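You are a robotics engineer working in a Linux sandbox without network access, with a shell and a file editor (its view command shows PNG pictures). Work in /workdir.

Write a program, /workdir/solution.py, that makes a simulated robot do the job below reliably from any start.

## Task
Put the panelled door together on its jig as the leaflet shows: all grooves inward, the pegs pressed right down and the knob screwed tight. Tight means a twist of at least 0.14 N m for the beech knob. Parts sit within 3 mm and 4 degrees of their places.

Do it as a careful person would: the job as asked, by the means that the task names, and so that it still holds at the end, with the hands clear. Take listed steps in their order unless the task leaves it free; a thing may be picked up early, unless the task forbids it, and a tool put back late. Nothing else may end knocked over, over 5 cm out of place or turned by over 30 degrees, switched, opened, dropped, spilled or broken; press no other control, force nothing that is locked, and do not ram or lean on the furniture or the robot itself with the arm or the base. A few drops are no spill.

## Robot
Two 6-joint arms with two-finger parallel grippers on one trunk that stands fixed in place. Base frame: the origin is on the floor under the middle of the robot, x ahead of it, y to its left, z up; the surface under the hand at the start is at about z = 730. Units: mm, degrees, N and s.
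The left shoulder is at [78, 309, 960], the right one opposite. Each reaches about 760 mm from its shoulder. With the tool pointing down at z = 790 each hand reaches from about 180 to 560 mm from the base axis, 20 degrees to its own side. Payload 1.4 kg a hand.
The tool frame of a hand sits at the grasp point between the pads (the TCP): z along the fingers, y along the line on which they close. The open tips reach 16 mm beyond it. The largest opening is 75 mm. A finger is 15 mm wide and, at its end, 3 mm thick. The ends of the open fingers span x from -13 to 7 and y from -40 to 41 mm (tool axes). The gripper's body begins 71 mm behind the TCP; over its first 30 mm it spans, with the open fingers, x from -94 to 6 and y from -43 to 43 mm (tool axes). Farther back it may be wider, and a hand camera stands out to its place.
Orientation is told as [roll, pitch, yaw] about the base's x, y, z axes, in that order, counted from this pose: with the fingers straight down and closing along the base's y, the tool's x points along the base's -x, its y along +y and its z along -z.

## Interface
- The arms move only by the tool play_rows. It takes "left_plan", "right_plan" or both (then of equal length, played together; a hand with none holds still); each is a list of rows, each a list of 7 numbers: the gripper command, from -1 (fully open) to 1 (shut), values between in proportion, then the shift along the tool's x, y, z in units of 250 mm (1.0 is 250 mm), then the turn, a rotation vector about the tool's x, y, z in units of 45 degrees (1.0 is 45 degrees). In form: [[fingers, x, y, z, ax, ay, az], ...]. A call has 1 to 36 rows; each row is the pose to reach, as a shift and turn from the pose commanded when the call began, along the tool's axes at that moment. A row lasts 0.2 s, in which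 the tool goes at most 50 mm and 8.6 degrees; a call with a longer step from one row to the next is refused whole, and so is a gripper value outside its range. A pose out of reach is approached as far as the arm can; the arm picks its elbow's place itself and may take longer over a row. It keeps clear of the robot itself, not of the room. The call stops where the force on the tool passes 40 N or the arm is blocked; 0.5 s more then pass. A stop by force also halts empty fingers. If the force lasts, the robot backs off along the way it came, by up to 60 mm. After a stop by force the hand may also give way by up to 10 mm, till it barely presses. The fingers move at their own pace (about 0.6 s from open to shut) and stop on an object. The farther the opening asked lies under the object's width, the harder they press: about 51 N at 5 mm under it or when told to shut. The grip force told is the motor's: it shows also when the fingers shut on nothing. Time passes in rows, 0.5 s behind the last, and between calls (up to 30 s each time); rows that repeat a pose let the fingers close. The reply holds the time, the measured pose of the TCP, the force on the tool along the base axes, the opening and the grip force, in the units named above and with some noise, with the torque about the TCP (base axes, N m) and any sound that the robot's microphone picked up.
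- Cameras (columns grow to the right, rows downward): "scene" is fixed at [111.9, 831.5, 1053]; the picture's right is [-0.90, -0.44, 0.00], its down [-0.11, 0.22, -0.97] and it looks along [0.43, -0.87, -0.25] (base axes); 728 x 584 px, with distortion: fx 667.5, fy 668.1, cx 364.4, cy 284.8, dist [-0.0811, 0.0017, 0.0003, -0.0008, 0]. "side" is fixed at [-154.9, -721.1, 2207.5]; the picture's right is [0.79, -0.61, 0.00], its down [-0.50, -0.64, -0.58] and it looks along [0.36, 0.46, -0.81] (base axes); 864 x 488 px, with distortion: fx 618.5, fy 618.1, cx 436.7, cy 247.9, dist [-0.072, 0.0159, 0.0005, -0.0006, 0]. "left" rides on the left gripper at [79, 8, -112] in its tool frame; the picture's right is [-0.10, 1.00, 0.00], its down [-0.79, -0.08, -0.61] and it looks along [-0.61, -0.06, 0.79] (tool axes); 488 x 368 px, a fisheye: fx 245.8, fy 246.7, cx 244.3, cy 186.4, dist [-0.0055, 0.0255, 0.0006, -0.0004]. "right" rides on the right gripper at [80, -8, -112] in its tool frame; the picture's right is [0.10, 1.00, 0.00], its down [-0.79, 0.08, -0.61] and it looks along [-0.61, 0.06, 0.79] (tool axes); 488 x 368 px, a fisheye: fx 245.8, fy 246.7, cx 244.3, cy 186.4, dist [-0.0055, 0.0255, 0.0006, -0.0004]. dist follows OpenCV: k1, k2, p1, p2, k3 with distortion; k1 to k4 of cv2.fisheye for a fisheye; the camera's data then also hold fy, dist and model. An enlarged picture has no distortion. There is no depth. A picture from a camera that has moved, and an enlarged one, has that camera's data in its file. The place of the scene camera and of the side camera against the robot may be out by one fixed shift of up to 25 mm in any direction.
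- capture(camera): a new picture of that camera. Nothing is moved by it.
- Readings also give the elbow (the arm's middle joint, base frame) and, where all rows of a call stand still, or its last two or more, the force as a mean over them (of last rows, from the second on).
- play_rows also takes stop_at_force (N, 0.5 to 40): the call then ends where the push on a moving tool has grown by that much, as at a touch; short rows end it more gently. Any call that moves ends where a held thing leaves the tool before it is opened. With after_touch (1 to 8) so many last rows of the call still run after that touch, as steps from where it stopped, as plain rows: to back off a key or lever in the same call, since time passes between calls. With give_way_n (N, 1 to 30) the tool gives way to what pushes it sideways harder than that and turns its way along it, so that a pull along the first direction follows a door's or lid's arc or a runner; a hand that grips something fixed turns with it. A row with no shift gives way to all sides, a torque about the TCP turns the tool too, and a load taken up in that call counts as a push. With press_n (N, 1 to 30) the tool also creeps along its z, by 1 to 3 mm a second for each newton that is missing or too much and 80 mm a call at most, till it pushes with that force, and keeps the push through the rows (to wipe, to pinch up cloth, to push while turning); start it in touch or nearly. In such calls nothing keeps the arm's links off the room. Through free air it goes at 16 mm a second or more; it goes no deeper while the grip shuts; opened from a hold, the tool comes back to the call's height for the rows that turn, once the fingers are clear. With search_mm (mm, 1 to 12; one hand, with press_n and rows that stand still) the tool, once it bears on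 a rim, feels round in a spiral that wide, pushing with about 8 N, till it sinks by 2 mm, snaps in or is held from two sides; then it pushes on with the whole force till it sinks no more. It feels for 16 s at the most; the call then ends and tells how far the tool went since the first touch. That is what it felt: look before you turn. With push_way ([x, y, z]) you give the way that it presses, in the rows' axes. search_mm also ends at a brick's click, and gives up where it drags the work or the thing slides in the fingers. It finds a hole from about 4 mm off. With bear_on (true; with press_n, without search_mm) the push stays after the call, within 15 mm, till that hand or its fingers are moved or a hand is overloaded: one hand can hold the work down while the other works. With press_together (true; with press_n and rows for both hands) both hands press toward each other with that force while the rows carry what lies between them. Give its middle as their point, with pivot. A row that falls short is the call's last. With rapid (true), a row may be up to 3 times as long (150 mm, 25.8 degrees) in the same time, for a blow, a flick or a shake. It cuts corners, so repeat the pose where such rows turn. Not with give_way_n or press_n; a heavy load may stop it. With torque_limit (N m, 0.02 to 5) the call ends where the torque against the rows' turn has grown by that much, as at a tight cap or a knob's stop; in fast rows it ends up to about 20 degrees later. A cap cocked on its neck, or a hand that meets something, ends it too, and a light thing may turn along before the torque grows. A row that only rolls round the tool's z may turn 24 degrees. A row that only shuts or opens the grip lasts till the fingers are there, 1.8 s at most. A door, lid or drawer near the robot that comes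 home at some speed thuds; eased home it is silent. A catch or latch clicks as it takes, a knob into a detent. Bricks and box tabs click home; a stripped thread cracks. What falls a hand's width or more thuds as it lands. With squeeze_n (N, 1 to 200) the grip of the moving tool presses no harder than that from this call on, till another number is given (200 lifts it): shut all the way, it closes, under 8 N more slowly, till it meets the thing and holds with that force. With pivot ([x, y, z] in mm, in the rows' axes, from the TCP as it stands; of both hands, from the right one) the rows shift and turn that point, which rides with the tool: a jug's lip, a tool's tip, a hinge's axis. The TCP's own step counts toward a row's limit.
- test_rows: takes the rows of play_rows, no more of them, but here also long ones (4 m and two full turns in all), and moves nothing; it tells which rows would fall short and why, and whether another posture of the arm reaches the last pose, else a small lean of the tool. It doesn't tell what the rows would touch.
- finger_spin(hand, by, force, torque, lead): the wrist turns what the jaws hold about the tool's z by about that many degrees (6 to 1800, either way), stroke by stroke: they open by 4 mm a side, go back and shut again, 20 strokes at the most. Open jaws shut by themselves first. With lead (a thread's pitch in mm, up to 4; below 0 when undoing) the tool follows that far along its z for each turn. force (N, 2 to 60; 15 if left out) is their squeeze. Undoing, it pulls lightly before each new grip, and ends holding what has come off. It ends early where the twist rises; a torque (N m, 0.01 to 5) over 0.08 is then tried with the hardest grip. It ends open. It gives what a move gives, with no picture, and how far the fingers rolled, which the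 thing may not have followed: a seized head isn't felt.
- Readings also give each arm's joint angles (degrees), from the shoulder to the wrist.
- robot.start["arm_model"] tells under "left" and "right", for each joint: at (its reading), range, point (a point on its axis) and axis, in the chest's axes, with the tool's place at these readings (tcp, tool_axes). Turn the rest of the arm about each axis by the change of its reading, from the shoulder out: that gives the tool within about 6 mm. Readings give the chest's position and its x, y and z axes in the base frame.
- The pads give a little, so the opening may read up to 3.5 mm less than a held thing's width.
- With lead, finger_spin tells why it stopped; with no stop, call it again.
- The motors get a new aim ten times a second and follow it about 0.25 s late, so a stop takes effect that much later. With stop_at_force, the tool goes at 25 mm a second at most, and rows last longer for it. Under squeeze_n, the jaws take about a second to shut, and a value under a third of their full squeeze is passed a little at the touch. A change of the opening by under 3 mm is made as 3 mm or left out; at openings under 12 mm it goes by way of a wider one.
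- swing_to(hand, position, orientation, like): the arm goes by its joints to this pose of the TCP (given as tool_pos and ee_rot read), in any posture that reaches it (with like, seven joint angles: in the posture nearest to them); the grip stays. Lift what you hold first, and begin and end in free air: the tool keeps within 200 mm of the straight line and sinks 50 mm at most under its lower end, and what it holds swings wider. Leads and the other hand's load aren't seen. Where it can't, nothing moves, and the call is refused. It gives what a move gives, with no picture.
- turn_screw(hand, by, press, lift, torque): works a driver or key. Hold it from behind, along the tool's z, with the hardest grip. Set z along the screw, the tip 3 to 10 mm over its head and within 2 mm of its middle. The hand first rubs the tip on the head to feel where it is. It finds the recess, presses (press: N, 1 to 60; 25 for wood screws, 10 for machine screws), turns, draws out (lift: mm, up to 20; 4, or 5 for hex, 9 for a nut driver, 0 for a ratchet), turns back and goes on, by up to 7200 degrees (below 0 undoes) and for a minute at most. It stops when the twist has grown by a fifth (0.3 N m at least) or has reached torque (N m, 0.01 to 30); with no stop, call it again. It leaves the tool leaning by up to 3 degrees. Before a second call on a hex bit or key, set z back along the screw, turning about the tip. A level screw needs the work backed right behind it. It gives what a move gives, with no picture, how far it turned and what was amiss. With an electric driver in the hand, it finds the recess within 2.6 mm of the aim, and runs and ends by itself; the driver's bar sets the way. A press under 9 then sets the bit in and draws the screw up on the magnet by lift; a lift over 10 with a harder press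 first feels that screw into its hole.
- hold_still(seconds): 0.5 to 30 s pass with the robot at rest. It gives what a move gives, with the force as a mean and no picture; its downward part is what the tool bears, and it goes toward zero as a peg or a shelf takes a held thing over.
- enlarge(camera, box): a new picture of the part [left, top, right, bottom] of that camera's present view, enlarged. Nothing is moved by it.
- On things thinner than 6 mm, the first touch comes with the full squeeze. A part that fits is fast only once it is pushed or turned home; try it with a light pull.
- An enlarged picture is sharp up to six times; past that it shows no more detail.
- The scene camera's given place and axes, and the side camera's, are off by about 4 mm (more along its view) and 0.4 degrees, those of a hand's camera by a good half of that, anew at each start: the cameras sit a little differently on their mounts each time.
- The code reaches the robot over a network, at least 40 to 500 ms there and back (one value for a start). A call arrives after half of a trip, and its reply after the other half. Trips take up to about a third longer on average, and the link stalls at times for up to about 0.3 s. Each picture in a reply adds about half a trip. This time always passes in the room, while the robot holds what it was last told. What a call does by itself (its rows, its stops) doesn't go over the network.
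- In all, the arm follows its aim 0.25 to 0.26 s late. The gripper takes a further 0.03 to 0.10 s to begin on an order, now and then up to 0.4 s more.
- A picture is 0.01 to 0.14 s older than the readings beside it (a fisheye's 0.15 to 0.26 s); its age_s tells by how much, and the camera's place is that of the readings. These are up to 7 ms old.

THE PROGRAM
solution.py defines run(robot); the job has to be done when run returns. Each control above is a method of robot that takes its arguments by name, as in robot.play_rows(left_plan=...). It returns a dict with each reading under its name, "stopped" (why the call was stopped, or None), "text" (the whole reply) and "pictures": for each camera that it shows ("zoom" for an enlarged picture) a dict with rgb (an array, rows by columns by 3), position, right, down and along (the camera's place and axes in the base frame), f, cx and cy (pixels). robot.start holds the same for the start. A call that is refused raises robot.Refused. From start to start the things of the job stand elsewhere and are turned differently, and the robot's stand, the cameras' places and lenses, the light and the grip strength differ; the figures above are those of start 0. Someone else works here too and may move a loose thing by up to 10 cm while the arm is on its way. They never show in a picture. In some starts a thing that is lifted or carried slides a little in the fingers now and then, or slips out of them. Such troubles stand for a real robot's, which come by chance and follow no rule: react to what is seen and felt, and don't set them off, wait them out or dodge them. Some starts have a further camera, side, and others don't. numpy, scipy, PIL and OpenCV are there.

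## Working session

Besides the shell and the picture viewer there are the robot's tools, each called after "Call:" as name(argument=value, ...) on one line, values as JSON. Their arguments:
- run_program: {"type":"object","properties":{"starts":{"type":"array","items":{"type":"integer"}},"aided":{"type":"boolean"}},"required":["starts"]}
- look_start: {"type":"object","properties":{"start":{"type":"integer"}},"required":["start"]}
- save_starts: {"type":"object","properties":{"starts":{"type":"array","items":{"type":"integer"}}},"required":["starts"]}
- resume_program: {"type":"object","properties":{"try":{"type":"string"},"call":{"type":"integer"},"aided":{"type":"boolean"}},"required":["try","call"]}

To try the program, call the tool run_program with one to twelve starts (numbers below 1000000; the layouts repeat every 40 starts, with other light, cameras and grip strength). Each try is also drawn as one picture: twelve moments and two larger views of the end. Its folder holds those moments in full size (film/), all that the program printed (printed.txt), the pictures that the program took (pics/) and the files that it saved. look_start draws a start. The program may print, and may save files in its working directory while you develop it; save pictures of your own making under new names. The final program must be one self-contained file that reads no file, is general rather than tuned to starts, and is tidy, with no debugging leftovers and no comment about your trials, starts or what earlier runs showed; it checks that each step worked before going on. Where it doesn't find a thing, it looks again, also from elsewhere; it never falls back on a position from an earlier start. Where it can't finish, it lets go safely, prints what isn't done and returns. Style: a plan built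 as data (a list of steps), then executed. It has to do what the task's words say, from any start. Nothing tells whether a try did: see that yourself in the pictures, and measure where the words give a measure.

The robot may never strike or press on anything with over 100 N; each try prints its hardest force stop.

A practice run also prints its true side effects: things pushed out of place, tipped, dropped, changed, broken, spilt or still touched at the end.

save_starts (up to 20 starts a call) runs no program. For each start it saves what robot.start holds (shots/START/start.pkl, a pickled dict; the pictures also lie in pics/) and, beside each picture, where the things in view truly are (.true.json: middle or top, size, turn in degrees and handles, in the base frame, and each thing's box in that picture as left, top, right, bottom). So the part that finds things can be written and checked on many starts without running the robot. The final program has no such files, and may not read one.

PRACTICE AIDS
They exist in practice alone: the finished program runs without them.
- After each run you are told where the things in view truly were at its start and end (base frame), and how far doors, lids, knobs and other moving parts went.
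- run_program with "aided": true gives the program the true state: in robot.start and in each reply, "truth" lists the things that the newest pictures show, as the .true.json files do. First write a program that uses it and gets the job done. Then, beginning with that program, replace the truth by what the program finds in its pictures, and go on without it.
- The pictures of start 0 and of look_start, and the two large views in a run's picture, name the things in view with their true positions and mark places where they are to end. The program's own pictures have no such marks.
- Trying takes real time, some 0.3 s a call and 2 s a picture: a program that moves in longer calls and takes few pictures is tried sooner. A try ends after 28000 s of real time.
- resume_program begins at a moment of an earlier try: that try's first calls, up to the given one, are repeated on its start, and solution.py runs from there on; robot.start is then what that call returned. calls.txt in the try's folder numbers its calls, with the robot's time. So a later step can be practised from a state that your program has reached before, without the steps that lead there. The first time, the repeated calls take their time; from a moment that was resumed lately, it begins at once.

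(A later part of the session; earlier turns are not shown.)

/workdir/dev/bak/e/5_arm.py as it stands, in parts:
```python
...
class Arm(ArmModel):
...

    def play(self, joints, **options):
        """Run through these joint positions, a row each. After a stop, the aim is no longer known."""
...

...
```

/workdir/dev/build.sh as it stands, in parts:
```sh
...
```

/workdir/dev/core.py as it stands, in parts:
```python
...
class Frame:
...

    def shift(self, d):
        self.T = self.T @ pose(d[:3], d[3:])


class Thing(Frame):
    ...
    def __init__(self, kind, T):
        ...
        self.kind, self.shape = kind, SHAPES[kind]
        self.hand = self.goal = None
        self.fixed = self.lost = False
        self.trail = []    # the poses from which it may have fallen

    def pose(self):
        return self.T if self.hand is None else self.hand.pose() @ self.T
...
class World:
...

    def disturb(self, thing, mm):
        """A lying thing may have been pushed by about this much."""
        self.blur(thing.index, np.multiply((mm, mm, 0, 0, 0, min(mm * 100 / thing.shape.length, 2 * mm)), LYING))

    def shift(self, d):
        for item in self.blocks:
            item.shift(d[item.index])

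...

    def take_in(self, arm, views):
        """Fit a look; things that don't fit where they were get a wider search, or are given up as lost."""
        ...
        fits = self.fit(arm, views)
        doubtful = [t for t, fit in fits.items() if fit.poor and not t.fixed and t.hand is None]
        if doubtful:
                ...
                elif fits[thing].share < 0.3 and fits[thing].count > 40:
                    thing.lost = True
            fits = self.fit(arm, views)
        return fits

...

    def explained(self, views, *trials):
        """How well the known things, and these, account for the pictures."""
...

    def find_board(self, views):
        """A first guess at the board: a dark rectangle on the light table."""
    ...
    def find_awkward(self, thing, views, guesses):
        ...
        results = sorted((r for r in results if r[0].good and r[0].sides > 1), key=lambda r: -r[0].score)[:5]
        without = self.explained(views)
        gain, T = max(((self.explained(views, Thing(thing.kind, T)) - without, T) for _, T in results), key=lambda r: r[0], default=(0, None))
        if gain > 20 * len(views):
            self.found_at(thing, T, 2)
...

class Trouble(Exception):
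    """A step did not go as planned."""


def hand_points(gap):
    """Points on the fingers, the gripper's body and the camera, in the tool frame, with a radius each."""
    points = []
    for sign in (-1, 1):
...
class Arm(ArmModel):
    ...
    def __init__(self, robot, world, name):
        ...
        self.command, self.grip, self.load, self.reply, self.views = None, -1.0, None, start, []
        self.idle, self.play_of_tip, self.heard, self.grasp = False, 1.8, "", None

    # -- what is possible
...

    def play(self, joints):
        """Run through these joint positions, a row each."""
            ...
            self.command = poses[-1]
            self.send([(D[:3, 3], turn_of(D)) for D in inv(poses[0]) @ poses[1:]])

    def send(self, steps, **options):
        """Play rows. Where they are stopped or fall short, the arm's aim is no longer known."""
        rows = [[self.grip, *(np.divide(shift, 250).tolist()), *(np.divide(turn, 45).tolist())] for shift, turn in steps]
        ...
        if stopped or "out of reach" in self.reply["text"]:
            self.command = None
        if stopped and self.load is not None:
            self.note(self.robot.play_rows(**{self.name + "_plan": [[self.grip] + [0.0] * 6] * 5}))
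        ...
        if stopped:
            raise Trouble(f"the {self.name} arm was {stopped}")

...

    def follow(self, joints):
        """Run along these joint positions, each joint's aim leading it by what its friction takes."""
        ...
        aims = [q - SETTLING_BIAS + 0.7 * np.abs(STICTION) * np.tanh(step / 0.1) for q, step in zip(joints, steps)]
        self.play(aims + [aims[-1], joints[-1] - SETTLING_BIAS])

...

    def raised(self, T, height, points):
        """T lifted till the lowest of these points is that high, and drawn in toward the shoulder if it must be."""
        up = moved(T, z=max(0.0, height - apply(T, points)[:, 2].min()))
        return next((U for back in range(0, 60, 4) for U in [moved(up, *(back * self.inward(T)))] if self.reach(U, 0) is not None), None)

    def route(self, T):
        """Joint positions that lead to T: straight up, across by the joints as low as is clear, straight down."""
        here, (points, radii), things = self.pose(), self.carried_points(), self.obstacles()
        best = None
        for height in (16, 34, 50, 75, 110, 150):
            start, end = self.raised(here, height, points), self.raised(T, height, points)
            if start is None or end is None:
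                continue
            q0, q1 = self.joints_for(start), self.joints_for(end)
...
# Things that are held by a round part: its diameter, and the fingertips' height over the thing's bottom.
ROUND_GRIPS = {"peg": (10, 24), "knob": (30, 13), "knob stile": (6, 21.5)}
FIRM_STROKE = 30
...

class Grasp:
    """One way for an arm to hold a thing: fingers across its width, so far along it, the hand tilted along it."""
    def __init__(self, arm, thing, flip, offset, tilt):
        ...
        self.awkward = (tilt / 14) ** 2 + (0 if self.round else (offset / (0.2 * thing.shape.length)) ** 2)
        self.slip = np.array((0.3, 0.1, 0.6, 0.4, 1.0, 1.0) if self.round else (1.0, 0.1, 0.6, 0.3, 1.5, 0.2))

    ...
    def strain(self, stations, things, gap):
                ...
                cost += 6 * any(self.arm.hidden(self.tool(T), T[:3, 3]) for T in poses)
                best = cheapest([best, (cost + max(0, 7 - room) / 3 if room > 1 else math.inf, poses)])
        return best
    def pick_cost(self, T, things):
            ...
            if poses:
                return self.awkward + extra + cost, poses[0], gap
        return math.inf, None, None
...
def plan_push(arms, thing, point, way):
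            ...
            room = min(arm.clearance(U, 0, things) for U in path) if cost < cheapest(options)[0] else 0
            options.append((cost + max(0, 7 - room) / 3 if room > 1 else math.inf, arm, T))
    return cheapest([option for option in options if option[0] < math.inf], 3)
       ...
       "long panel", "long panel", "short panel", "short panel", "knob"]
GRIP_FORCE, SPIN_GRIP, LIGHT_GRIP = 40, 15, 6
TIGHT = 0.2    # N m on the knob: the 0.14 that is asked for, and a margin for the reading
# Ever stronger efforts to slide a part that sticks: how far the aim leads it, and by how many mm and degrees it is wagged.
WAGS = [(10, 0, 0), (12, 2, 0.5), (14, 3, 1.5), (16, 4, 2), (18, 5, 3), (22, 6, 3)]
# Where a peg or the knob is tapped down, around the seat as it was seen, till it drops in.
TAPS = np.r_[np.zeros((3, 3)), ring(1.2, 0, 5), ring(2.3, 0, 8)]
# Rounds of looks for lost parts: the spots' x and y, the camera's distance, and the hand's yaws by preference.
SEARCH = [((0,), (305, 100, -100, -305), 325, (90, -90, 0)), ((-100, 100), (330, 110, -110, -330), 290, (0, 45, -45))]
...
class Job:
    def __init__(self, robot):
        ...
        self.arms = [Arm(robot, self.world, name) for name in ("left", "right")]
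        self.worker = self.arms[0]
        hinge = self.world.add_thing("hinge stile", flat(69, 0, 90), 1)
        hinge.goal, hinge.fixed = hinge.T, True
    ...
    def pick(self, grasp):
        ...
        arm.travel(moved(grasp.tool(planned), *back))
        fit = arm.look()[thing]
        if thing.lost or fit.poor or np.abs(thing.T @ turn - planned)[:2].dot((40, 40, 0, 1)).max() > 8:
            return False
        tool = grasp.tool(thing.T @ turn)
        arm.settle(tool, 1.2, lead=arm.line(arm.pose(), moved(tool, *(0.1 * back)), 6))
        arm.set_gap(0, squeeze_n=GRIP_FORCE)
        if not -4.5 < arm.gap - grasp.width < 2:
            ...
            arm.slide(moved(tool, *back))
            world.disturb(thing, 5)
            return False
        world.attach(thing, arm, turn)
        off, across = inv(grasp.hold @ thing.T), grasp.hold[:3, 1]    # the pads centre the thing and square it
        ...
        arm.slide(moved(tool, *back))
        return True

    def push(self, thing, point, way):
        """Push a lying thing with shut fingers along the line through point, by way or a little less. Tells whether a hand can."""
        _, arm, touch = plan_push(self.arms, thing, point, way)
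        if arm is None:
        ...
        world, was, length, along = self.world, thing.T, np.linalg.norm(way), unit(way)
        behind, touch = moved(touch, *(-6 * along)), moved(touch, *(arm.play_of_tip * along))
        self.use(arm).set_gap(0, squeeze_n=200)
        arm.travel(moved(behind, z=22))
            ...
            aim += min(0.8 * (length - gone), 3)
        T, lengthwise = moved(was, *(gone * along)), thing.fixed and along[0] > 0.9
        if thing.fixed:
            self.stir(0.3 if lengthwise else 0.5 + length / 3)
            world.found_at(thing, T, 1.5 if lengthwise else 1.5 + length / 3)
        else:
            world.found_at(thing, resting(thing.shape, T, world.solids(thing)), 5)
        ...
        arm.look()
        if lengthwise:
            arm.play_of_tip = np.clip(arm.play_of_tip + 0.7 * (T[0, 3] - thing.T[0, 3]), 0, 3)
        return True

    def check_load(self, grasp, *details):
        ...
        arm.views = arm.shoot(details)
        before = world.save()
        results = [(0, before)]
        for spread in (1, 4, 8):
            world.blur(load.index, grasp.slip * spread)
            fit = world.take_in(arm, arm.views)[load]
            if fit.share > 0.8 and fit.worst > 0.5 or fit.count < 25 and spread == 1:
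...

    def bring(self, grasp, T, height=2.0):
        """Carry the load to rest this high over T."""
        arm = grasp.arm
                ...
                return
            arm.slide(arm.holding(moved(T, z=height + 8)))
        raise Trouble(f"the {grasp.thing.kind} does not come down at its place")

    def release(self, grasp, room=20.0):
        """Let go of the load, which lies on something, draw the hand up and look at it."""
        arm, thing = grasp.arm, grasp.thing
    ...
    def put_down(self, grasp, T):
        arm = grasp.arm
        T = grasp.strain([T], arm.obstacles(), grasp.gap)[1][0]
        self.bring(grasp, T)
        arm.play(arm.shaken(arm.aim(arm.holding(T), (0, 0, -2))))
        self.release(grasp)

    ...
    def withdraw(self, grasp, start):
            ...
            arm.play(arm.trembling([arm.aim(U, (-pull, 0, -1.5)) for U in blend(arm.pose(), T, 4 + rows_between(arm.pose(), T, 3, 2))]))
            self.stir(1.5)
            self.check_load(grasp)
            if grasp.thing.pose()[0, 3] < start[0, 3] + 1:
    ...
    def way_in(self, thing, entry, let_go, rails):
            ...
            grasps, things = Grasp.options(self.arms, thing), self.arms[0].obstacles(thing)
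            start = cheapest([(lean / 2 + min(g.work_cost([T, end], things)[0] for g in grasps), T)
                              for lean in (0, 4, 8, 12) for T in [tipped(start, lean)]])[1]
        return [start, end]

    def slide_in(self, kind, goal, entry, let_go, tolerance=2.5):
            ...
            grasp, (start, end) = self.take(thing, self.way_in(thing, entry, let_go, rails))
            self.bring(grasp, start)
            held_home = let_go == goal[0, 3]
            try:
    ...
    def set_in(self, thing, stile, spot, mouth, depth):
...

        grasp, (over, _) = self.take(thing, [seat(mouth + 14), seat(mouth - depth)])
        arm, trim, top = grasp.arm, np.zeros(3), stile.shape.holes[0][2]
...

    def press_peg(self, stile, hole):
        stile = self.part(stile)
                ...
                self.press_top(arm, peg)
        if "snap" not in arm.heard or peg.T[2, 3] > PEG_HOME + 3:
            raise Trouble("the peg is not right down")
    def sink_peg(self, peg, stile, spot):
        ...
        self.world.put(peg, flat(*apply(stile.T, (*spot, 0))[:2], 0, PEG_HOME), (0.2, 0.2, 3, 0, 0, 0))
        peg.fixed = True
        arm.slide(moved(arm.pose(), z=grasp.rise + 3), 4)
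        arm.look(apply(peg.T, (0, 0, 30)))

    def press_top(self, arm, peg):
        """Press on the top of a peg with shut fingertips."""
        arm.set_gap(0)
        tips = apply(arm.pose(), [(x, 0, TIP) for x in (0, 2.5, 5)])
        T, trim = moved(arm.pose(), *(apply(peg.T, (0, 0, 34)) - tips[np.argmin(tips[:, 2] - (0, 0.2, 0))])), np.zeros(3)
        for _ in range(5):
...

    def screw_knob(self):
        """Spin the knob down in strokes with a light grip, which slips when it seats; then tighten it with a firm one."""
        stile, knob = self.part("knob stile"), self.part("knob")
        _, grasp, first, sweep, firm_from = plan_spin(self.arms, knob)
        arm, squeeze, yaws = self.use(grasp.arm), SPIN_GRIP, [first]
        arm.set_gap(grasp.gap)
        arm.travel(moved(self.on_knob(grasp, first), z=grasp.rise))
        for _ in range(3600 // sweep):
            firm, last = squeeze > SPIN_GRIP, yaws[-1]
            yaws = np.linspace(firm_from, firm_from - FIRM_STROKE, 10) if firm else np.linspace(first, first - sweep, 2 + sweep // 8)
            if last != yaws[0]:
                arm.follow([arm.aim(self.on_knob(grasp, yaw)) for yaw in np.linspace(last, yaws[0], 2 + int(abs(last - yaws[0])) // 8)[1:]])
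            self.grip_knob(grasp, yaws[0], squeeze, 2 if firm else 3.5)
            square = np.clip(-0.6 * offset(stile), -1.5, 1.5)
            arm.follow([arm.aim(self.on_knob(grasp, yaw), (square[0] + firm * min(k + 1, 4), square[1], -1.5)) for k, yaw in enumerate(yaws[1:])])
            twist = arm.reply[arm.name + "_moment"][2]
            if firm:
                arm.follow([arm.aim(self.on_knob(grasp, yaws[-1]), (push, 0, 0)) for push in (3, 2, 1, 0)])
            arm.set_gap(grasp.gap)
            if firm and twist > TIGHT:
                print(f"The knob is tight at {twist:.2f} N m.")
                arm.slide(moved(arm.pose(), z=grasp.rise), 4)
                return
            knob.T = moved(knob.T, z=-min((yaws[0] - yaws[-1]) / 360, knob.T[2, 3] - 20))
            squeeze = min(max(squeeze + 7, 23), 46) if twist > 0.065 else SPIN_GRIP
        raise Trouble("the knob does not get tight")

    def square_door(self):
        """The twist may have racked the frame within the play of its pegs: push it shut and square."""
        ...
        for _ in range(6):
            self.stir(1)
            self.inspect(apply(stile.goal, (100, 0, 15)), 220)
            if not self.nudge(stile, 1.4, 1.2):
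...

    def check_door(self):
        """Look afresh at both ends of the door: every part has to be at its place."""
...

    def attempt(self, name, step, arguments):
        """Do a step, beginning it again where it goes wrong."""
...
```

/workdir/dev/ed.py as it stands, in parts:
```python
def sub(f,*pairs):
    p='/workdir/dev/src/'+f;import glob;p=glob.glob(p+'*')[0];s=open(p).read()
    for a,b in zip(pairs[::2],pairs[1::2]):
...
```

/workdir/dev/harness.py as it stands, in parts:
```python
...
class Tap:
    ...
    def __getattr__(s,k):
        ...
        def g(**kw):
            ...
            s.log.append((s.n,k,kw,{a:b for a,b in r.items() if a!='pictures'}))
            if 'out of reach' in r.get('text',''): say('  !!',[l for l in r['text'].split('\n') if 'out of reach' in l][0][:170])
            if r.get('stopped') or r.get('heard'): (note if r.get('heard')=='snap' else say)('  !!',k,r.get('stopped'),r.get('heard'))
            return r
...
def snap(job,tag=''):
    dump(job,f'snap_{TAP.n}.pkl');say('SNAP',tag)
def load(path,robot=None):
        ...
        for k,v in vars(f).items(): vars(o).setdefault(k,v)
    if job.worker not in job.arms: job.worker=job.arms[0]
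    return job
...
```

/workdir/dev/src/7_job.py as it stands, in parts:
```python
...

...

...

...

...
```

```bash
cd /workdir/dev; mkdir -p bak/h; cp src/*.py bak/h/; cat > /tmp/e1.py <<'E'
import sys;sys.path.insert(0,'/workdir/dev')
from ed import *
# ---- arm
sub('5','''class Trouble(Exception):
    """A step did not go as planned."""
''','''class Trouble(Exception):
    """A step did not go as planned."""


class Stopped(Trouble):
    """The robot ended a move early."""
''',
'''        self.idle, self.play_of_tip, self.heard, self.grasp = False, 1.8, "", None
''','''        self.idle, self.heard, self.grasp, self.other = False, "", None, None
        self.lag = {"home": 1.8, "aside": -1.0}    # by how much a pushed part stays behind the fingertips' readings
''',
'''    def play(self, joints):''','''    def play(self, joints, **options):''',
'''for D in inv(poses[0]) @ poses[1:]])''','''for D in inv(poses[0]) @ poses[1:]], **options)''',
'''"""Play rows. Where they are stopped or fall short, the arm's aim is no longer known."""''','''"""Play rows. Where they are stopped or fall short, the arms' aims are no longer known."""''',
'''            self.command = None
        if stopped and''','''            self.command = self.other.command = None
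        if stopped and''',
'''raise Trouble(f"the {self.name} arm was {stopped}")''','''raise Stopped(f"the {self.name} arm was {stopped}")''',
'''    def follow(self, joints):''','''    def follow(self, joints, **options):''',
'''self.play(aims + [aims[-1], joints[-1] - SETTLING_BIAS])''','''self.play(aims + [aims[-1], joints[-1] - SETTLING_BIAS], **options)''')
between('5','    def raised(self','    def route(self','''    def raised(self, T, height, points):
        """T lifted till the lowest of these points is that high, and shifted if it must be: into reach, or clear of the pedestal."""
        up = moved(T, z=max(0.0, height - apply(T, points)[:, 2].min()))
        way = self.inward(T) if self.reach(up, 0) is None else self.world.base.T[:2, 0]
        for shift in range(0, 80, 4):
            U = moved(up, *(shift * way))
            if self.reach(U, 0) is not None:
                spare = [self.allowance(q, self.gap) for q in self.line(T, U, 12)]
                if (spare > np.minimum(8, spare[0] + 2 * np.arange(len(spare)) - 4)).all():
                    return U
        return None

''')
# ---- filter
between('4','    def disturb(self','    def shift(self, d):\n        for item','''    def disturb(self, thing, mm):
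        """A lying thing may have been pushed by about this much. Pushes that nobody saw don't add up without end."""
        scale = np.multiply((1, 1, 0, 0, 0, min(100 / thing.shape.length, 2)), LYING)
        left = ((1 + 1.2 * mm) * scale) ** 2 - self.P[thing.index, thing.index]
        self.blur(thing.index, np.sqrt(left.clip(0, (mm * scale) ** 2)))

''')
between('4','    def take_in(self','        doubtful = [t','''    def fit_widely(self, arm, views):
        """Fit a look. Where much of it disagrees, the arm may be farther off its readings than was thought."""
        def score(fits):
            return np.array([sum(fit.score for t, fit in fits.items() if t.hand is None and t.fixed >= fixed) for fixed in (0, 1)])

        before = self.save()
        fits = self.fit(arm, views)
        hits, count = np.sum([(fit.hits, fit.count) for t, fit in fits.items() if t.hand is None and t is not self.board], 0)
        if count - hits > 12 + 0.08 * count:
            after = self.save()
            self.restore(before)
            self.blur(arm.index[18:24], 0.8)
            wider = self.fit(arm, views)
            if (score(wider) - score(fits) > (15 + 0.06 * count, -5)).all():
                return wider
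            self.restore(after)
        return fits

    def take_in(self, arm, views):
        """Fit a look; things that don't fit where they were get a wider search, or are given up as lost."""
        before = self.save()
        fits = self.fit_widely(arm, views)
''')
sub('4','''                    thing.lost = True
            fits = self.fit(arm, views)''','''                    thing.lost = True
            fits = self.fit_widely(arm, views)''')
sub('7','''        self.worker = self.arms[0]
''','''        self.worker, (self.arms[1].other, self.arms[0].other) = self.arms[0], self.arms
''')
E
python3 /tmp/e1.py; python3 - <<'E'
import re
s=open('/workdir/dev/harness.py').read()
s=s.replace("    if job.worker not in job.arms: job.worker=job.arms[0]\n","    if job.worker not in job.arms: job.worker=job.arms[0]\n    job.arms[1].other,job.arms[0].other=job.arms\n    for t in job.world.things:\n        if t is not job.world.jig and hasattr(t,'misses'): t.misses=t.misses.copy()\n")
open('/workdir/dev/harness.py','w').write(s)
E
sh build.sh; cat > /tmp/t22.py <<'E'
import sys;sys.path.insert(0,'/workdir/dev')
from replay import *
# peg pivot
run='044_start171';L=looks(run);job=load(f'/workdir/runs/{run}/snap_663.pkl');W=job.world
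peg=[t for t in W.things if t.kind=='peg' and abs(t.T[1,3]+205)<5][0];arm=job.arms[0]
g=Grasp(arm,peg,0,0,16);W.put(peg,np.eye(4),(.3,.3,.3,.5,.5,0));peg.hand=arm;peg.T=inv(g.hold);arm.load=peg;arm.grasp=g
for n in (674,676,678,690,692,704,706):
    at(job,L,n);job.stir(.7);W.blur(peg.index,g.slip*(n<680));W.take_in(arm,arm.views);T0=peg.T;out=[]
    for a in range(-40,41,5):
        best=None
        for dz in (-2,0,2):
            peg.T=pose(PAD)@pose(turn=(0,a,0))@pose(np.negative(PAD))@moved(T0,z=dz)
            E=[e for v in arm.views for e in expected_edges(v,W.known()+[W.base],[peg])]
            for e in E: e.search(round(3*e.view.f[0]/arm.views[0].f[0]))
            f=Agreement(E)
            if best is None or f.score>best.score: best=f
        out.append(f'{a}:{best.hits}/{best.count}')
    peg.T=T0;print(n,len(arm.views),' '.join(out))
E
OMP_NUM_THREADS=1 python3 /tmp/t22.py; sed -n '/^def marked_edges/,/^def round_outline/p;/^def seen_at/,/^def box_edges/p' src/3_vision.py;  sed -n '/def hide_gripper/,/^def /p' src/3_vision.py | head -30
```

```text
674 1 -40:2/2 -35:2/2 -30:0/2 -25:2/2 -20:2/2 -15:16/16 -10:0/3 -5:0/3 0:1/4 5:8/9 10:7/8 15:4/12 20:4/16 25:3/16 30:3/14 35:2/15 40:2/14
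676 1 -40:1/5 -35:1/5 -30:1/5 -25:1/4 -20:1/4 -15:2/4 -10:2/6 -5:2/5 0:6/6 5:2/8 10:2/13 15:0/16 20:3/23 25:2/22 30:2/25 35:0/20 40:2/23
678 2 -40:1/9 -35:1/10 -30:1/10 -25:1/10 -20:1/9 -15:25/29 -10:6/25 -5:4/10 0:12/12 5:4/17 10:0/22 15:4/36 20:8/43 25:5/40 30:3/40 35:3/40 40:4/45
690 1 -40:2/4 -35:2/5 -30:2/5 -25:2/4 -20:2/4 -15:18/18 -10:15/15 -5:2/5 0:2/6 5:2/8 10:2/14 15:2/17 20:2/20 25:2/20 30:1/20 35:1/20 40:1/21
692 2 -40:4/9 -35:4/10 -30:4/10 -25:4/9 -20:3/10 -15:37/37 -10:20/23 -5:4/10 0:4/12 5:4/18 10:0/22 15:4/37 20:4/41 25:5/42 30:4/41 35:3/43 40:4/45
704 1 -40:2/4 -35:2/5 -30:2/5 -25:5/5 -20:3/4 -15:18/18 -10:12/15 -5:2/5 0:2/6 5:1/8 10:0/11 15:2/18 20:2/19 25:2/20 30:1/19 35:0/19 40:1/21
706 2 -40:4/9 -35:4/10 -30:4/10 -25:10/10 -20:5/10 -15:30/31 -10:21/23 -5:2/10 0:2/10 5:2/15 10:2/23 15:2/31 20:3/40 25:2/39 30:2/41 35:1/39 40:2/41
def seen_at(view, things, pixels, skip=None):
    return cast(things, view.camera[:3, 3], view.rays(pixels) @ view.camera[:3, :3].T, skip)[:2]


def box_edges(view, things, wanted):
def marked_edges(view, things, body, points, ways, outward, tone, skip=None, masked=True):
    """Outline points of something of this tone that show against the opposite tone."""
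    T = inv(view.camera) @ body.pose()
    local = apply(T, points)
    px, ok = view.shows(local, masked=masked)
    normals = picture_normals(view, local, ways @ T[:3, :3].T)
    normals *= np.sign(((view.project(local + 0.1 * outward @ T[:3, :3].T) - px) * normals).sum(1))[:, None]
    for offset in (0.3, 3.0):
        depth, behind = seen_at(view, things, px + offset * normals, skip)
        ok &= (behind == TOP - tone) & (depth > np.linalg.norm(local, axis=1) - 1.5 * offset - 1)
    return [Edges(view, body, points[ok], normals[ok] * (1 if tone == DARK else -1), ok[ok])] if ok.any() else []


def round_outline(shape, eye):
    def hide_gripper(self, mount, gap):
        slabs = [np.r_[a, b] for sign in (-1, 1) for c in [finger_corners(gap, sign)] for a, b in zip(c, c[1:])]
        slabs += [np.array(list(itertools.product((-94, 8), (y, y + 23), (-59, -100)))) for y in (-46, -23, 0, 23)]
        for corners in slabs:
            hull = cv2.convexHull(self.project(apply(inv(mount), corners)).clip(-5000, 5000).round().astype(np.int32))
            cv2.fillConvexPoly(self.free, hull, 0)
        self.free = cv2.erode(self.free, np.ones((3, 3), np.uint8), iterations=int(2 + self.f[0] / 130))

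    def sample(self, image, pixels):
        p = pixels.astype(np.float32)
        return cv2.remap(image, p[..., 0], p[..., 1], cv2.INTER_CUBIC, borderMode=cv2.BORDER_REPLICATE)

    def edge_profiles(self, pixels, normals, reach):
        """Steps along each normal, and by how many percent the picture gets lighter across each step."""
        steps = np.arange(-reach - 1.25, reach + 1.3, 0.5)
        along = np.c_[normals[:, 1], -normals[:, 0]]
        line = pixels[:, None] + steps[:, None] * normals[:, None]
        level = sum(self.sample(self.wood, line + k * along[:, None]) for k in (-1.3, 0, 1.3)) / 3
        return (steps[3:] + steps[:-3]) / 2, (level[:, 3:] - level[:, :-3]) * 100 / (level.mean(1, keepdims=True).clip(0) + 15)


def plan_map(views, grid, screens, board=None):
```

```bash
cd /workdir/dev; cat > /tmp/e2.py <<'E'
import sys;sys.path.insert(0,'/workdir/dev')
from ed import *
sub('4','''        self.trail = []    # the poses from which it may have fallen
''','''        self.trail = []    # the poses from which it may have fallen
        self.misses = []    # the arm and the tilt of each grasp that missed it
''',
'''    def explained(self''','''    def check_ends(self, thing, views):
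        """Turn a lying thing end for end if it fits these views better so."""
        (same, _), (turned, T) = (self.settle(thing, views, thing.T @ flat(0, 0, turn), piled(thing.T)) for turn in (0, 180))
        if turned.good and turned.score > same.score + 15 and turned.share > same.share:
            self.found_at(thing, T)

    def agreement(self, views, *wanted):
        """How well these things, as they are believed to be, agree with the views."""
        things = self.known() + [thing for thing in wanted if thing not in self.things]
        edges = [e for view in views for e in expected_edges(view, things + [self.base], wanted)]
        for e in edges:
            e.search(round(3 * e.view.f[0] / views[0].f[0]))
        return Agreement(edges)

    def explained(self''')
between('4','    def explained(self','    def find_board','')
sub('4','without = self.explained(views)','without = self.agreement(views, *self.known()).score',
'''        gain, T = max(((self.explained(views, Thing(thing.kind, T)) - without, T) for _, T in results), key=lambda r: r[0], default=(0, None))
''','''        gains = [(self.agreement(views, *self.known(), Thing(thing.kind, T)).score - without, T) for _, T in results]
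        gain, T = max(gains, key=lambda r: r[0], default=(0, None))
''')
sub('6','"peg": (10, 24)','"peg": (10, 21)',
'''        self.slip = np''','''        self.squeeze = 200 if thing.kind == "peg" else 40
        self.slip = np''',
'''best = cheapest([best, (cost + max(0, 7 - room) / 3 if room > 1 else math.inf, poses)])''','''best = cheapest([best, (cost + crowding(room), poses)])''',
'''options.append((cost + max(0, 7 - room) / 3 if room > 1 else math.inf, arm, T))''','''options.append((cost + crowding(room), arm, T))''',
'''class Grasp:''','''def crowding(room):
    """The cost of having only so many mm of room around the hand."""
    return max(0, 7 - room) / 3 + max(0, 3.5 - room) if room > 1 else math.inf


class Grasp:''',
'''return self.awkward + extra + cost, poses[0], gap''','''return self.awkward + extra + cost + 3 * self.thing.misses.count((self.arm, self.tilt)), poses[0], gap''')
sub('7','GRIP_FORCE, SPIN_GRIP, LIGHT_GRIP = 40, 15, 6','SPIN_GRIP, LIGHT_GRIP = 15, 6',
'squeeze_n=GRIP_FORCE','squeeze_n=grasp.squeeze',
'''        fit = arm.look()[thing]
        if thing.lost or fit.poor or''','''        fit = arm.look()[thing]
        if thing.shape.period == 360 and not thing.lost:
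            world.check_ends(thing, arm.views)
        if thing.lost or fit.poor or''',
'''            world.disturb(thing, 5)
''','''            world.disturb(thing, 5)
            thing.misses.append((arm, grasp.tilt))
''',
'''        behind, touch = moved(touch, *(-6 * along)), moved(touch, *(arm.play_of_tip * along))
''','''        aim_is = "home" if along[0] > 0.9 or not thing.fixed else "aside"
        behind, touch = moved(touch, *(-6 * along)), moved(touch, *(arm.lag[aim_is] * along))
''',
'''        T, lengthwise = moved(was, *(gone * along)), thing.fixed and along[0] > 0.9
        if thing.fixed:
            self.stir(0.3 if lengthwise else 0.5 + length / 3)
            world.found_at(thing, T, 1.5 if lengthwise else 1.5 + length / 3)
''','''        T, spot = moved(was, *(gone * along)), apply(inv(was), (*point, 0))
        if thing.fixed:
            self.stir(0.3 if aim_is == "home" else 0.4 + length / 6)
            world.found_at(thing, T, 1.5 if aim_is == "home" else 1.5 + length / 4)
''',
'''        if lengthwise:
            arm.play_of_tip = np.clip(arm.play_of_tip + 0.7 * (T[0, 3] - thing.T[0, 3]), 0, 3)
''','''        if thing.fixed:
            behind = (apply(T, spot) - apply(thing.T, spot))[:2] @ along
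            arm.lag[aim_is] = np.clip(arm.lag[aim_is] + 0.7 * behind, 0 if aim_is == "home" else -3, 3)
''',
'''        before = world.save()
        results = [(0, before)]
''','''        before = world.save()
        if load.kind == "peg":
            return self.check_swivel(grasp)
        results = [(0, before)]
''',
'''    def bring(self, grasp, T, height=2.0):
        """Carry the load to rest this high over T."""''','''    def check_swivel(self, grasp):
        """A peg that doesn't show where it should has swivelled between the pads: try it at all angles."""
        arm, peg, world = grasp.arm, grasp.thing, self.world
        world.blur(peg.index, grasp.slip)
        fit, held, trials = world.take_in(arm, arm.views)[peg], peg.T, []
        if fit.count >= 6 and fit.share < 0.6:
            for angle, slid in itertools.product(range(-40, 41, 4), (-2, 0, 2)):
                peg.T = pose(PAD, (0, angle, 0)) @ pose(-PAD) @ moved(held, z=slid)
                trials.append((abs(angle) / 10 - world.agreement(arm.views, peg).score, peg.T))
            cost, T = cheapest(trials)
            peg.T = T if cost < -8 else held
            grasp.hold = inv(peg.T)

    def bring(self, grasp, T, height=2.0):
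        """Carry the load to rest this high over T. Tells whether it got there."""''',
'''< 4.5:
                return
            arm.slide(arm.holding(moved(T, z=height + 8)))
        raise Trouble(f"the {grasp.thing.kind} does not come down at its place")
''','''< 4.5:
                return True
            arm.slide(arm.holding(moved(T, z=height + 8)))
        return False
''',
'''        T = grasp.strain([T], arm.obstacles(), grasp.gap)[1][0]
        self.bring(grasp, T)
        arm.play(arm.shaken(arm.aim(arm.holding(T), (0, 0, -2))))
''','''        T = (grasp.strain([T], arm.obstacles(), grasp.gap)[1] or [T])[0]
        self.bring(grasp, T)
        arm.play(arm.shaken(arm.aim(arm.holding(T), (0, 0, -2))))
''',
'''            start = cheapest([(lean / 2 + min(g.work_cost([T, end], things)[0] for g in grasps), T)
                              for lean in (0, 4, 8, 12) for T in [tipped(start, lean)]])[1]
''','''            picks = [min(grasp.pick_cost(thing.T, things)[0], 12) for grasp in grasps]
            start = cheapest([(lean / 2 + min(pick + g.work_cost([T, end], things)[0] for pick, g in zip(picks, grasps)), T)
                              for lean in (0, 4, 8, 12) for T in [tipped(start, lean)]])[1]
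''',
'''            self.bring(grasp, start)
            held_home''','''            if not self.bring(grasp, start):
                raise Trouble(f"the {kind} does not come down at its place")
            held_home''')
between('7','        grasp, (over, _) = self.take(thing, [seat','    def press_peg','''        trim, top = np.zeros(3), stile.shape.holes[0][2]

        def tool(z):
            return arm.holding(seat(z, yaw_of(over)))

        def tap(aside, high, low):
            arm.tap(*(moved(tool(z), *(aside + trim)) for z in (high, low)))
            miss = seat(0)[:2, 3] + aside[:2] - thing.pose()[:2, 3]
            trim[:2] = (trim[:2] + 0.6 * miss).clip(-4, 4)
            return thing.pose()[2, 3]

        for pattern in TAPS:
            grasp, (over, _) = self.take(thing, [seat(mouth + 14), seat(mouth - depth)])
            arm, held, level = grasp.arm, grasp.hold, mouth
            beside = np.array([0, -np.sign(spot[0]) * (12 + 0.6 * grasp.width), 0])
            arm.travel(moved(tool(mouth + 14), *beside))
            self.stir(0.5)
            self.check_load(grasp)
            tap(beside, top + 12, top - 8)
            self.world.blur(thing.index, (0.3, 0, 1.5, 0, 0, 0))
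            self.world.rests_at(thing, top - 0.5)
            self.check_load(grasp, seat(top)[:3, 3] + beside / 2)
            arm.slide(moved(tool(mouth + 10), *beside) if grasp.hold is held else moved(arm.pose(), z=10))
            for aside in pattern if grasp.hold is held else ():
                height = tap(aside, mouth + 12, mouth - depth)
                if height < min(level - 1.8, mouth - 2.8):
                    return grasp, tool
                level = height
        raise Trouble(f"the {thing.kind} does not find its seat")

''')
sub('7','''TAPS = np.r_[np.zeros((3, 3)), ring(1.2, 0, 5), ring(2.3, 0, 8)]
''','''TAPS = 2 * [np.zeros((4, 3)), ring(1.2, 0, 6), ring(2.3, 0, 8)]
''',
'''peg.T[2, 3] > PEG_HOME + 3:''','''peg.T[2, 3] > PEG_HOME + 6:''',
'''        peg.fixed = True
        arm.slide(moved(arm.pose(), z=grasp.rise + 3), 4)
        arm.look(apply(peg.T, (0, 0, 30)))
''','''        peg.fixed = True
        arm.slide(moved(arm.pose(), z=grasp.rise + 3), 4)
        self.stir(0.7)
        fit = arm.look(apply(peg.T, (0, 0, 30)))[peg]
        if fit.count > 10 and fit.share < 0.15 and "snap" not in arm.heard:
            peg.fixed, peg.lost = False, True
            raise Trouble("the peg is not in its hole")
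''')
between('7','    def screw_knob(self','    def square_door','''    def screw_knob(self):
        """Spin the knob down in strokes with a light grip till it seats; then tighten it slowly with a firmer one."""
        stile, knob = self.part("knob stile"), self.part("knob")
        _, grasp, first, sweep, firm_from = plan_spin(self.arms, knob)
        arm, squeeze, yaw = self.use(grasp.arm), SPIN_GRIP, first
        arm.set_gap(grasp.gap)
        arm.travel(moved(self.on_knob(grasp, first), z=grasp.rise))
        for _ in range(4500 // sweep):
            firm = squeeze > SPIN_GRIP
            yaws = np.linspace(firm_from, firm_from - FIRM_STROKE, 16) if firm else np.linspace(first, first - sweep, 2 + sweep // 8)
            if yaw != yaws[0]:
                arm.follow([arm.aim(self.on_knob(grasp, y)) for y in np.linspace(yaw, yaws[0], 2 + int(abs(yaw - yaws[0])) // 8)[1:]])
            self.grip_knob(grasp, yaws[0], squeeze, 2 if firm else 3.5)
            square = np.clip(-0.6 * offset(stile), -1.5, 1.5)
            rows = [arm.aim(self.on_knob(grasp, y), (square[0] + firm * min(k + 1, 2), square[1], -1.5)) for k, y in enumerate(yaws[1:])]
            with contextlib.suppress(Stopped):
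                arm.follow(rows, torque_limit=TIGHT if firm else SEATED)
            stopped, twist = arm.reply["stopped"], arm.reply[arm.name + "_moment"][2]
            yaw = yaws[-1] + wrap(yaw_of(arm.pose() @ inv(grasp.hold)) - yaws[-1])
            arm.set_gap(grasp.gap)
            if firm and (twist > TIGHT or "torque" in str(stopped)):
                arm.slide(moved(arm.pose(), z=grasp.rise), 4)
                return
            knob.T = moved(knob.T, z=-min((yaws[0] - yaw) / 360, knob.T[2, 3] - 20))
            squeeze = min(max(squeeze + 8, 28), 46) if stopped or twist > SEATED else SPIN_GRIP
        raise Trouble("the knob does not get tight")

''')
sub('7','''TIGHT = 0.2    # N m on the knob: the 0.14 that is asked for, and a margin for the reading
''','''SEATED, TIGHT = 0.08, 0.2    # N m on the knob; tight is the 0.14 that is asked for, and a margin for the reading
''',
'''            self.stir(1)
            self.inspect(apply(stile.goal''','''            self.stir(1.5)
            self.inspect(apply(stile.goal''')
between('7','    def check_door(self','    def attempt(self','''    def survey(self):
        """Look afresh at both ends of the door. Gives its parts."""
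        parts = [thing for thing in self.world.things if thing.fixed and thing.goal is not None and not thing.shape.round]
        for thing in parts:
            self.world.found_at(thing, moved(thing.goal, offset(thing)[0]))
        for y in (90, -90):
            self.inspect((-12, y, 15), 240)
        return parts

    def check_door(self):
        astray = [thing.kind for thing in self.survey() if misplaced(thing)]
        if astray:
            raise Trouble("not at their places: " + ", ".join(astray))

''')
E
python3 /tmp/e2.py; sh build.sh; cat > /tmp/t23.py <<'E'
import sys;sys.path.insert(0,'/workdir/dev')
from replay import *
import re
# flip margins at pick looks
for run in sys.argv[1:]:
    tr=open(f'/workdir/runs/{run}/trace.txt').read().split('\n');L=looks(run);seen=set()
    for i,l in enumerate(tr):
        if '=====' in l: s=int(l[1:].split()[0])
        if ('> pick knob stile' in l or '> pick end rail' in l) and s not in seen:
            seen.add(s);kind='knob stile' if 'stile' in l else 'end rail'
            j=next(j for j in range(i,len(tr)) if ' look ' in tr[j]);n=int(tr[j][1:].split()[0])
            if n not in L: continue
            job=load(f'/workdir/runs/{run}/snap_{s}.pkl');W=job.world
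            for m in sorted(L):
                if s<m<=n: arm=at(job,L,m);job.stir(.5);W.take_in(arm,arm.views)
            t=min((t for t in W.things if t.kind==kind),key=lambda t:np.linalg.norm(t.T[:2,3]-arm.pose()[:2,3]))
            r=[W.settle(t,arm.views,t.T@flat(0,0,a),piled(t.T))[0] for a in (0,180)]
            print(run[9:],ab(kind),' vs '.join(f'{f.hits}/{f.count}={f.score:.0f}' for f in r),end=' | ')
    print()
E
OMP_NUM_THREADS=1 timeout 570 python3 /tmp/t23.py 044_start180 044_start179 044_start170 044_start174 044_start169 044_start167 044_start160 2>&1 | cut -c1-220
```

```text
180 er 121/126=114 vs 82/126=16 | 180 er 126/127=124 vs 76/126=1 | 180 ks 158/185=118 vs 184/185=182 | 
179 er 123/126=118 vs 80/126=11 | 179 er 125/127=122 vs 80/127=10 | 179 ks 90/112=57 vs 86/112=47 | 
170 er 131/131=131 vs 80/131=4 | 170 er 128/128=128 vs 78/130=0 | 170 ks 29/29=29 vs 29/29=29 | 
174 er 122/126=116 vs 83/126=18 | 174 er 125/127=122 vs 81/127=12 | 174 ks 165/166=164 vs 139/160=108 | 
169 er 124/127=120 vs 81/126=14 | 169 er 130/130=130 vs 77/128=0 | 169 ks 92/92=92 vs 79/90=62 | 
167 er 123/127=117 vs 81/126=14 | 167 er 121/126=114 vs 83/126=18 | 167 ks 109/109=109 vs 88/109=56 | 
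160 er 120/123=116 vs 83/124=22 | 160 er 124/126=121 vs 80/126=11 | 160 ks 112/112=112 vs 91/112=60 | 
```

```bash
cd /workdir/dev; cat > /tmp/e3.py <<'E'
import sys;sys.path.insert(0,'/workdir/dev')
from ed import *
sub('7','''        if load.kind == "peg":
            return self.check_swivel(grasp)
''','')
between('7','    def check_swivel','    def bring(','''    def check_swivel(self, grasp):
        """A peg that doesn't show where it should has swivelled between the pads: try it at all angles."""
        peg, held, trials = grasp.thing, grasp.thing.T, []
        if self.world.agreement(grasp.arm.views, peg).share < 0.6:
            for angle, slid in itertools.product(range(-40, 41, 4), (-2, 0, 2)):
                peg.T = pose(PAD, (0, angle, 0)) @ pose(-PAD) @ moved(held, z=slid)
                trials.append((abs(angle) / 10 - self.world.agreement(grasp.arm.views, peg).score, peg.T))
            peg.T = cheapest(trials + [(-10, held)])[1]
            grasp.hold = inv(peg.T)

''')
sub('7','''        for pattern in TAPS:''','''        for k, pattern in enumerate(TAPS):''',
'''arm, held, level = grasp.arm, grasp.hold, mouth''','''arm, level = grasp.arm, mouth''',
'''            arm.slide(moved(tool(mouth + 10), *beside) if grasp.hold is held else moved(arm.pose(), z=10))
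            for aside in pattern if grasp.hold is held else ():
''','''            if k and thing.kind == "peg":
                self.check_swivel(grasp)
            arm.slide(moved(arm.pose(), z=mouth + 10 - top))
            for aside in pattern if arm.clearance(tool(mouth - depth), grasp.width, arm.obstacles()) > 0 else ():
''')
between('7','    def lay_aside','    def clear_way','''    def lay_aside(self, grasp):
        """Lay the load down at a free place, or else on what is under it."""
        thing, things = grasp.thing, grasp.arm.obstacles()
        places = (T for limit in (6, 20) for T in self.spare_places(thing) if grasp.strain([T], things, grasp.gap)[0] < limit)
        self.put_down(grasp, next(places, resting(thing.shape, thing.pose(), self.world.solids())))

''')
between('7','    def attempt(self','    def free_hands','''    def attempt(self, name, step, arguments):
        """Do a step, beginning it again where it goes wrong."""
        for tried in range(TRIES):
            try:
                if tried:
                    self.free_hands()
                if tried and not any(arm.load for arm in self.arms) and self.part("middle rail").fixed:
                    self.survey()
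                return step(self, **arguments)
            except (Trouble, self.robot.Refused) as trouble:
                if tried == TRIES - 1:
                    raise
                print(f"{name}: {trouble}. Trying again.")

''')
E
python3 /tmp/e3.py; sh build.sh; sed -n '/def press_peg/,/def sink_peg/p' src/7_job.py; cat /tmp/t10.py | head -30; OMP_NUM_THREADS=1 timeout 500 python3 /tmp/t10.py 335,105 485,5 2>&1 | cut -c1-160
```

```text
    def press_peg(self, stile, hole):
        stile = self.part(stile)
        spot = stile.shape.holes[hole][:2]
        seat = flat(*apply(stile.T, (*spot, 0))[:2])
        peg = self.choose("peg", seat, [moved(seat, z=z) for z in (34, 14)])
        if not peg.fixed:
            self.sink_peg(peg, stile, spot)
        arm = self.worker
        for _ in range(3):
            if "snap" not in arm.heard:
                self.press_top(arm, peg)
        if "snap" not in arm.heard or peg.T[2, 3] > PEG_HOME + 6:
            raise Trouble("the peg is not right down")

    def sink_peg(self, peg, stile, spot):
import sys;sys.path.insert(0,'/tmp')
from t9 import *
def run(bx,by,seed):
    job=make(bx,by);rng=np.random.default_rng(seed);line=f'{bx},{by} s{seed}:';t00=time.time()
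    for a in job.arms: a.errors[0]=rng.normal(size=6)*[.7,.7,.7,2,2,2];q=inverse(a.side,moved(TOOL_DOWN,400,300*a.side,850));a.root.T=moved(a.root.T,*(forward(a.side,q)-forward(a.side,q+a.errors[0]))[:3,3])
    for kind,st,goal in [S[i] for i in (1,0,2,3,4,6,5)]+S[7:]:
        c=[t for t in job.world.things if t.kind==kind and t.goal is None];out=''
        if 'panel' in kind:
            gs,th=Grasp.options(job.arms,c[0]),job.arms[0].obstacles(c[0])
            T=cheapest([(lean / 2 + min(g.work_cost([T, st[1]], th)[0] for g in gs), T) for lean in (0, 4, 8, 12) for T in [tipped(st[0], lean)]])[1];st=[T,st[1]]
            if tilt_of(T)>1: out+=f'tip{tilt_of(T):.0f}'
        plans=[plan_grasp(job.arms,t,st) for t in c];i=int(np.argmin([p[0] for p in plans]));p=plans[i];t=c[i]
        for n in range(4):
            if p[0]==math.inf:
                t0=time.time();way=plan_shove(job.arms,t)
                if way is None: out+='NONE';break
                out+=f'S{way.round()}({time.time()-t0:.0f}s)';t.T=moved(t.T,*way);p=plan_grasp(job.arms,t,st);continue
            g=p[1]
            if abs(g.tilt)>24: out+=f't{g.tilt}'
            if p[2] is None: break
            t.T=p[2];out+='v';p=plan_grasp(job.arms,t,st)
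        t.T=t.goal=goal;t.fixed=True
        tests=[]
        if 'rail' in kind: tests=[((goal[0,3]-79,goal[1,3]),(0,2)),((goal[0,3]-79,goal[1,3]),(0,-2)),(goal[:2,3],(3,0))]
        elif 'stile' in kind: tests=[(goal[:2,3],(0,2)),(goal[:2,3],(0,-2)),(goal[:2,3],(3,0))]
        elif kind not in('peg','knob'): t.T=moved(goal,-18);tests=[(t.T[:2,3],(18,0))]
        for pt,way in tests:
            c,a,T=plan_push(job.arms,t,pt,np.array(way,float))
            if c>9: out+=f' P{way}:{c:.0f}'
        t.T=goal
335,105 s1: er:v lp:v sm:S[ 0. 45.](7s)v sp:v lp:v spin l 60 150 firm@-75 54s
335,105 s2: er:v sm:S[ 0. 45.](7s)v spin l 60 150 firm@-75 50s
485,5 s1: er:v er:v sp:v lp:S[-45.   0.](1s) ks:t-40 p:v spin l 45 150 firm@-90 25s
485,5 s2: er:v er:v sp:v lp:S[-45.   0.](0s) ks:t-40 p:t-32 spin l 15 150 firm@-90 24s
```

```bash
cd /workdir/dev; cat > /tmp/e4.py <<'E'
import sys;sys.path.insert(0,'/workdir/dev')
from ed import *
sub('7','''        arm = self.worker
        for _ in range(3):
            if "snap" not in arm.heard:
                self.press_top(arm, peg)
''','''        arm, tool = peg.set_by
        for _ in range(3):
            if "snap" not in arm.heard:
                self.press_top(self.use(arm), tool, peg)
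''',
'''        peg.fixed = True
        arm.slide''','''        peg.fixed, peg.set_by = True, (arm, arm.pose())
        arm.slide''',
'''    def press_top(self, arm, peg):
        """Press on the top of a peg with shut fingertips."""
        arm.set_gap(0)
        tips = apply(arm.pose(), [(x, 0, TIP) for x in (0, 2.5, 5)])
        T, trim = moved(arm.pose(), *(''','''    def press_top(self, arm, tool, peg):
        """Press on the top of a peg with shut fingertips, the hand turned like this tool pose."""
        arm.set_gap(0)
        tips = apply(tool, [(x, 0, TIP) for x in (0, 2.5, 5)])
        T, trim = moved(tool, *(''',
'''np.zeros(3)
        for _ in range(5):
            arm.tap(''','''np.zeros(3)
        if np.linalg.norm(arm.pose()[:3, 3] - T[:3, 3]) > 35:
            arm.travel(moved(T, z=12))
        for _ in range(5):
            arm.tap(''')
sub('4','self.hand = self.goal = None','self.hand = self.goal = self.set_by = None')
E
python3 /tmp/e4.py; sh build.sh; python3 -c "import core"; cat ../solution.py; python3 - <<'E'
s=open('/workdir/dev/harness.py').read()
s=s.replace("(note if r.get('heard')=='snap' else say)('  !!',k,r.get('stopped'),r.get('heard'))","(note if r.get('heard')=='snap' or 'torque_limit' in kw else say)('  !!',k,str(r.get('stopped')).split('; the comm')[0],r.get('heard'))")
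s=s.replace("say('  !!',[l for l in r['text']","note('  !!',[l for l in r['text']")
s=s.replace("LINES.append(f'[{TAP.n} {TAP.t:.0f}s] '+' '.join(map(str,a)));print(LINES[-1],flush=True)","LINES.append(f'[{TAP.n} {TAP.t:.0f}s] '+' '.join(map(str,a)));print(LINES[-1][:130],flush=True)")
s=s.replace("except (Trouble,robot.Refused) as e: say('TROUBLE',e);snap(job)","except (Trouble,robot.Refused) as e: say('TROUBLE',e);snap(job);job.finish()")
s=s.replace("dump(job,f'snap_{TAP.n}.pkl');say('SNAP',tag)","dump(job,f'snap_{TAP.n}.pkl');note('SNAP',tag)")
open('/workdir/dev/harness.py','w').write(s)
E
```

```text
import sys;sys.path.insert(0,'/workdir/dev')
from harness import *
def run(robot): steps(robot,tries=3)
```

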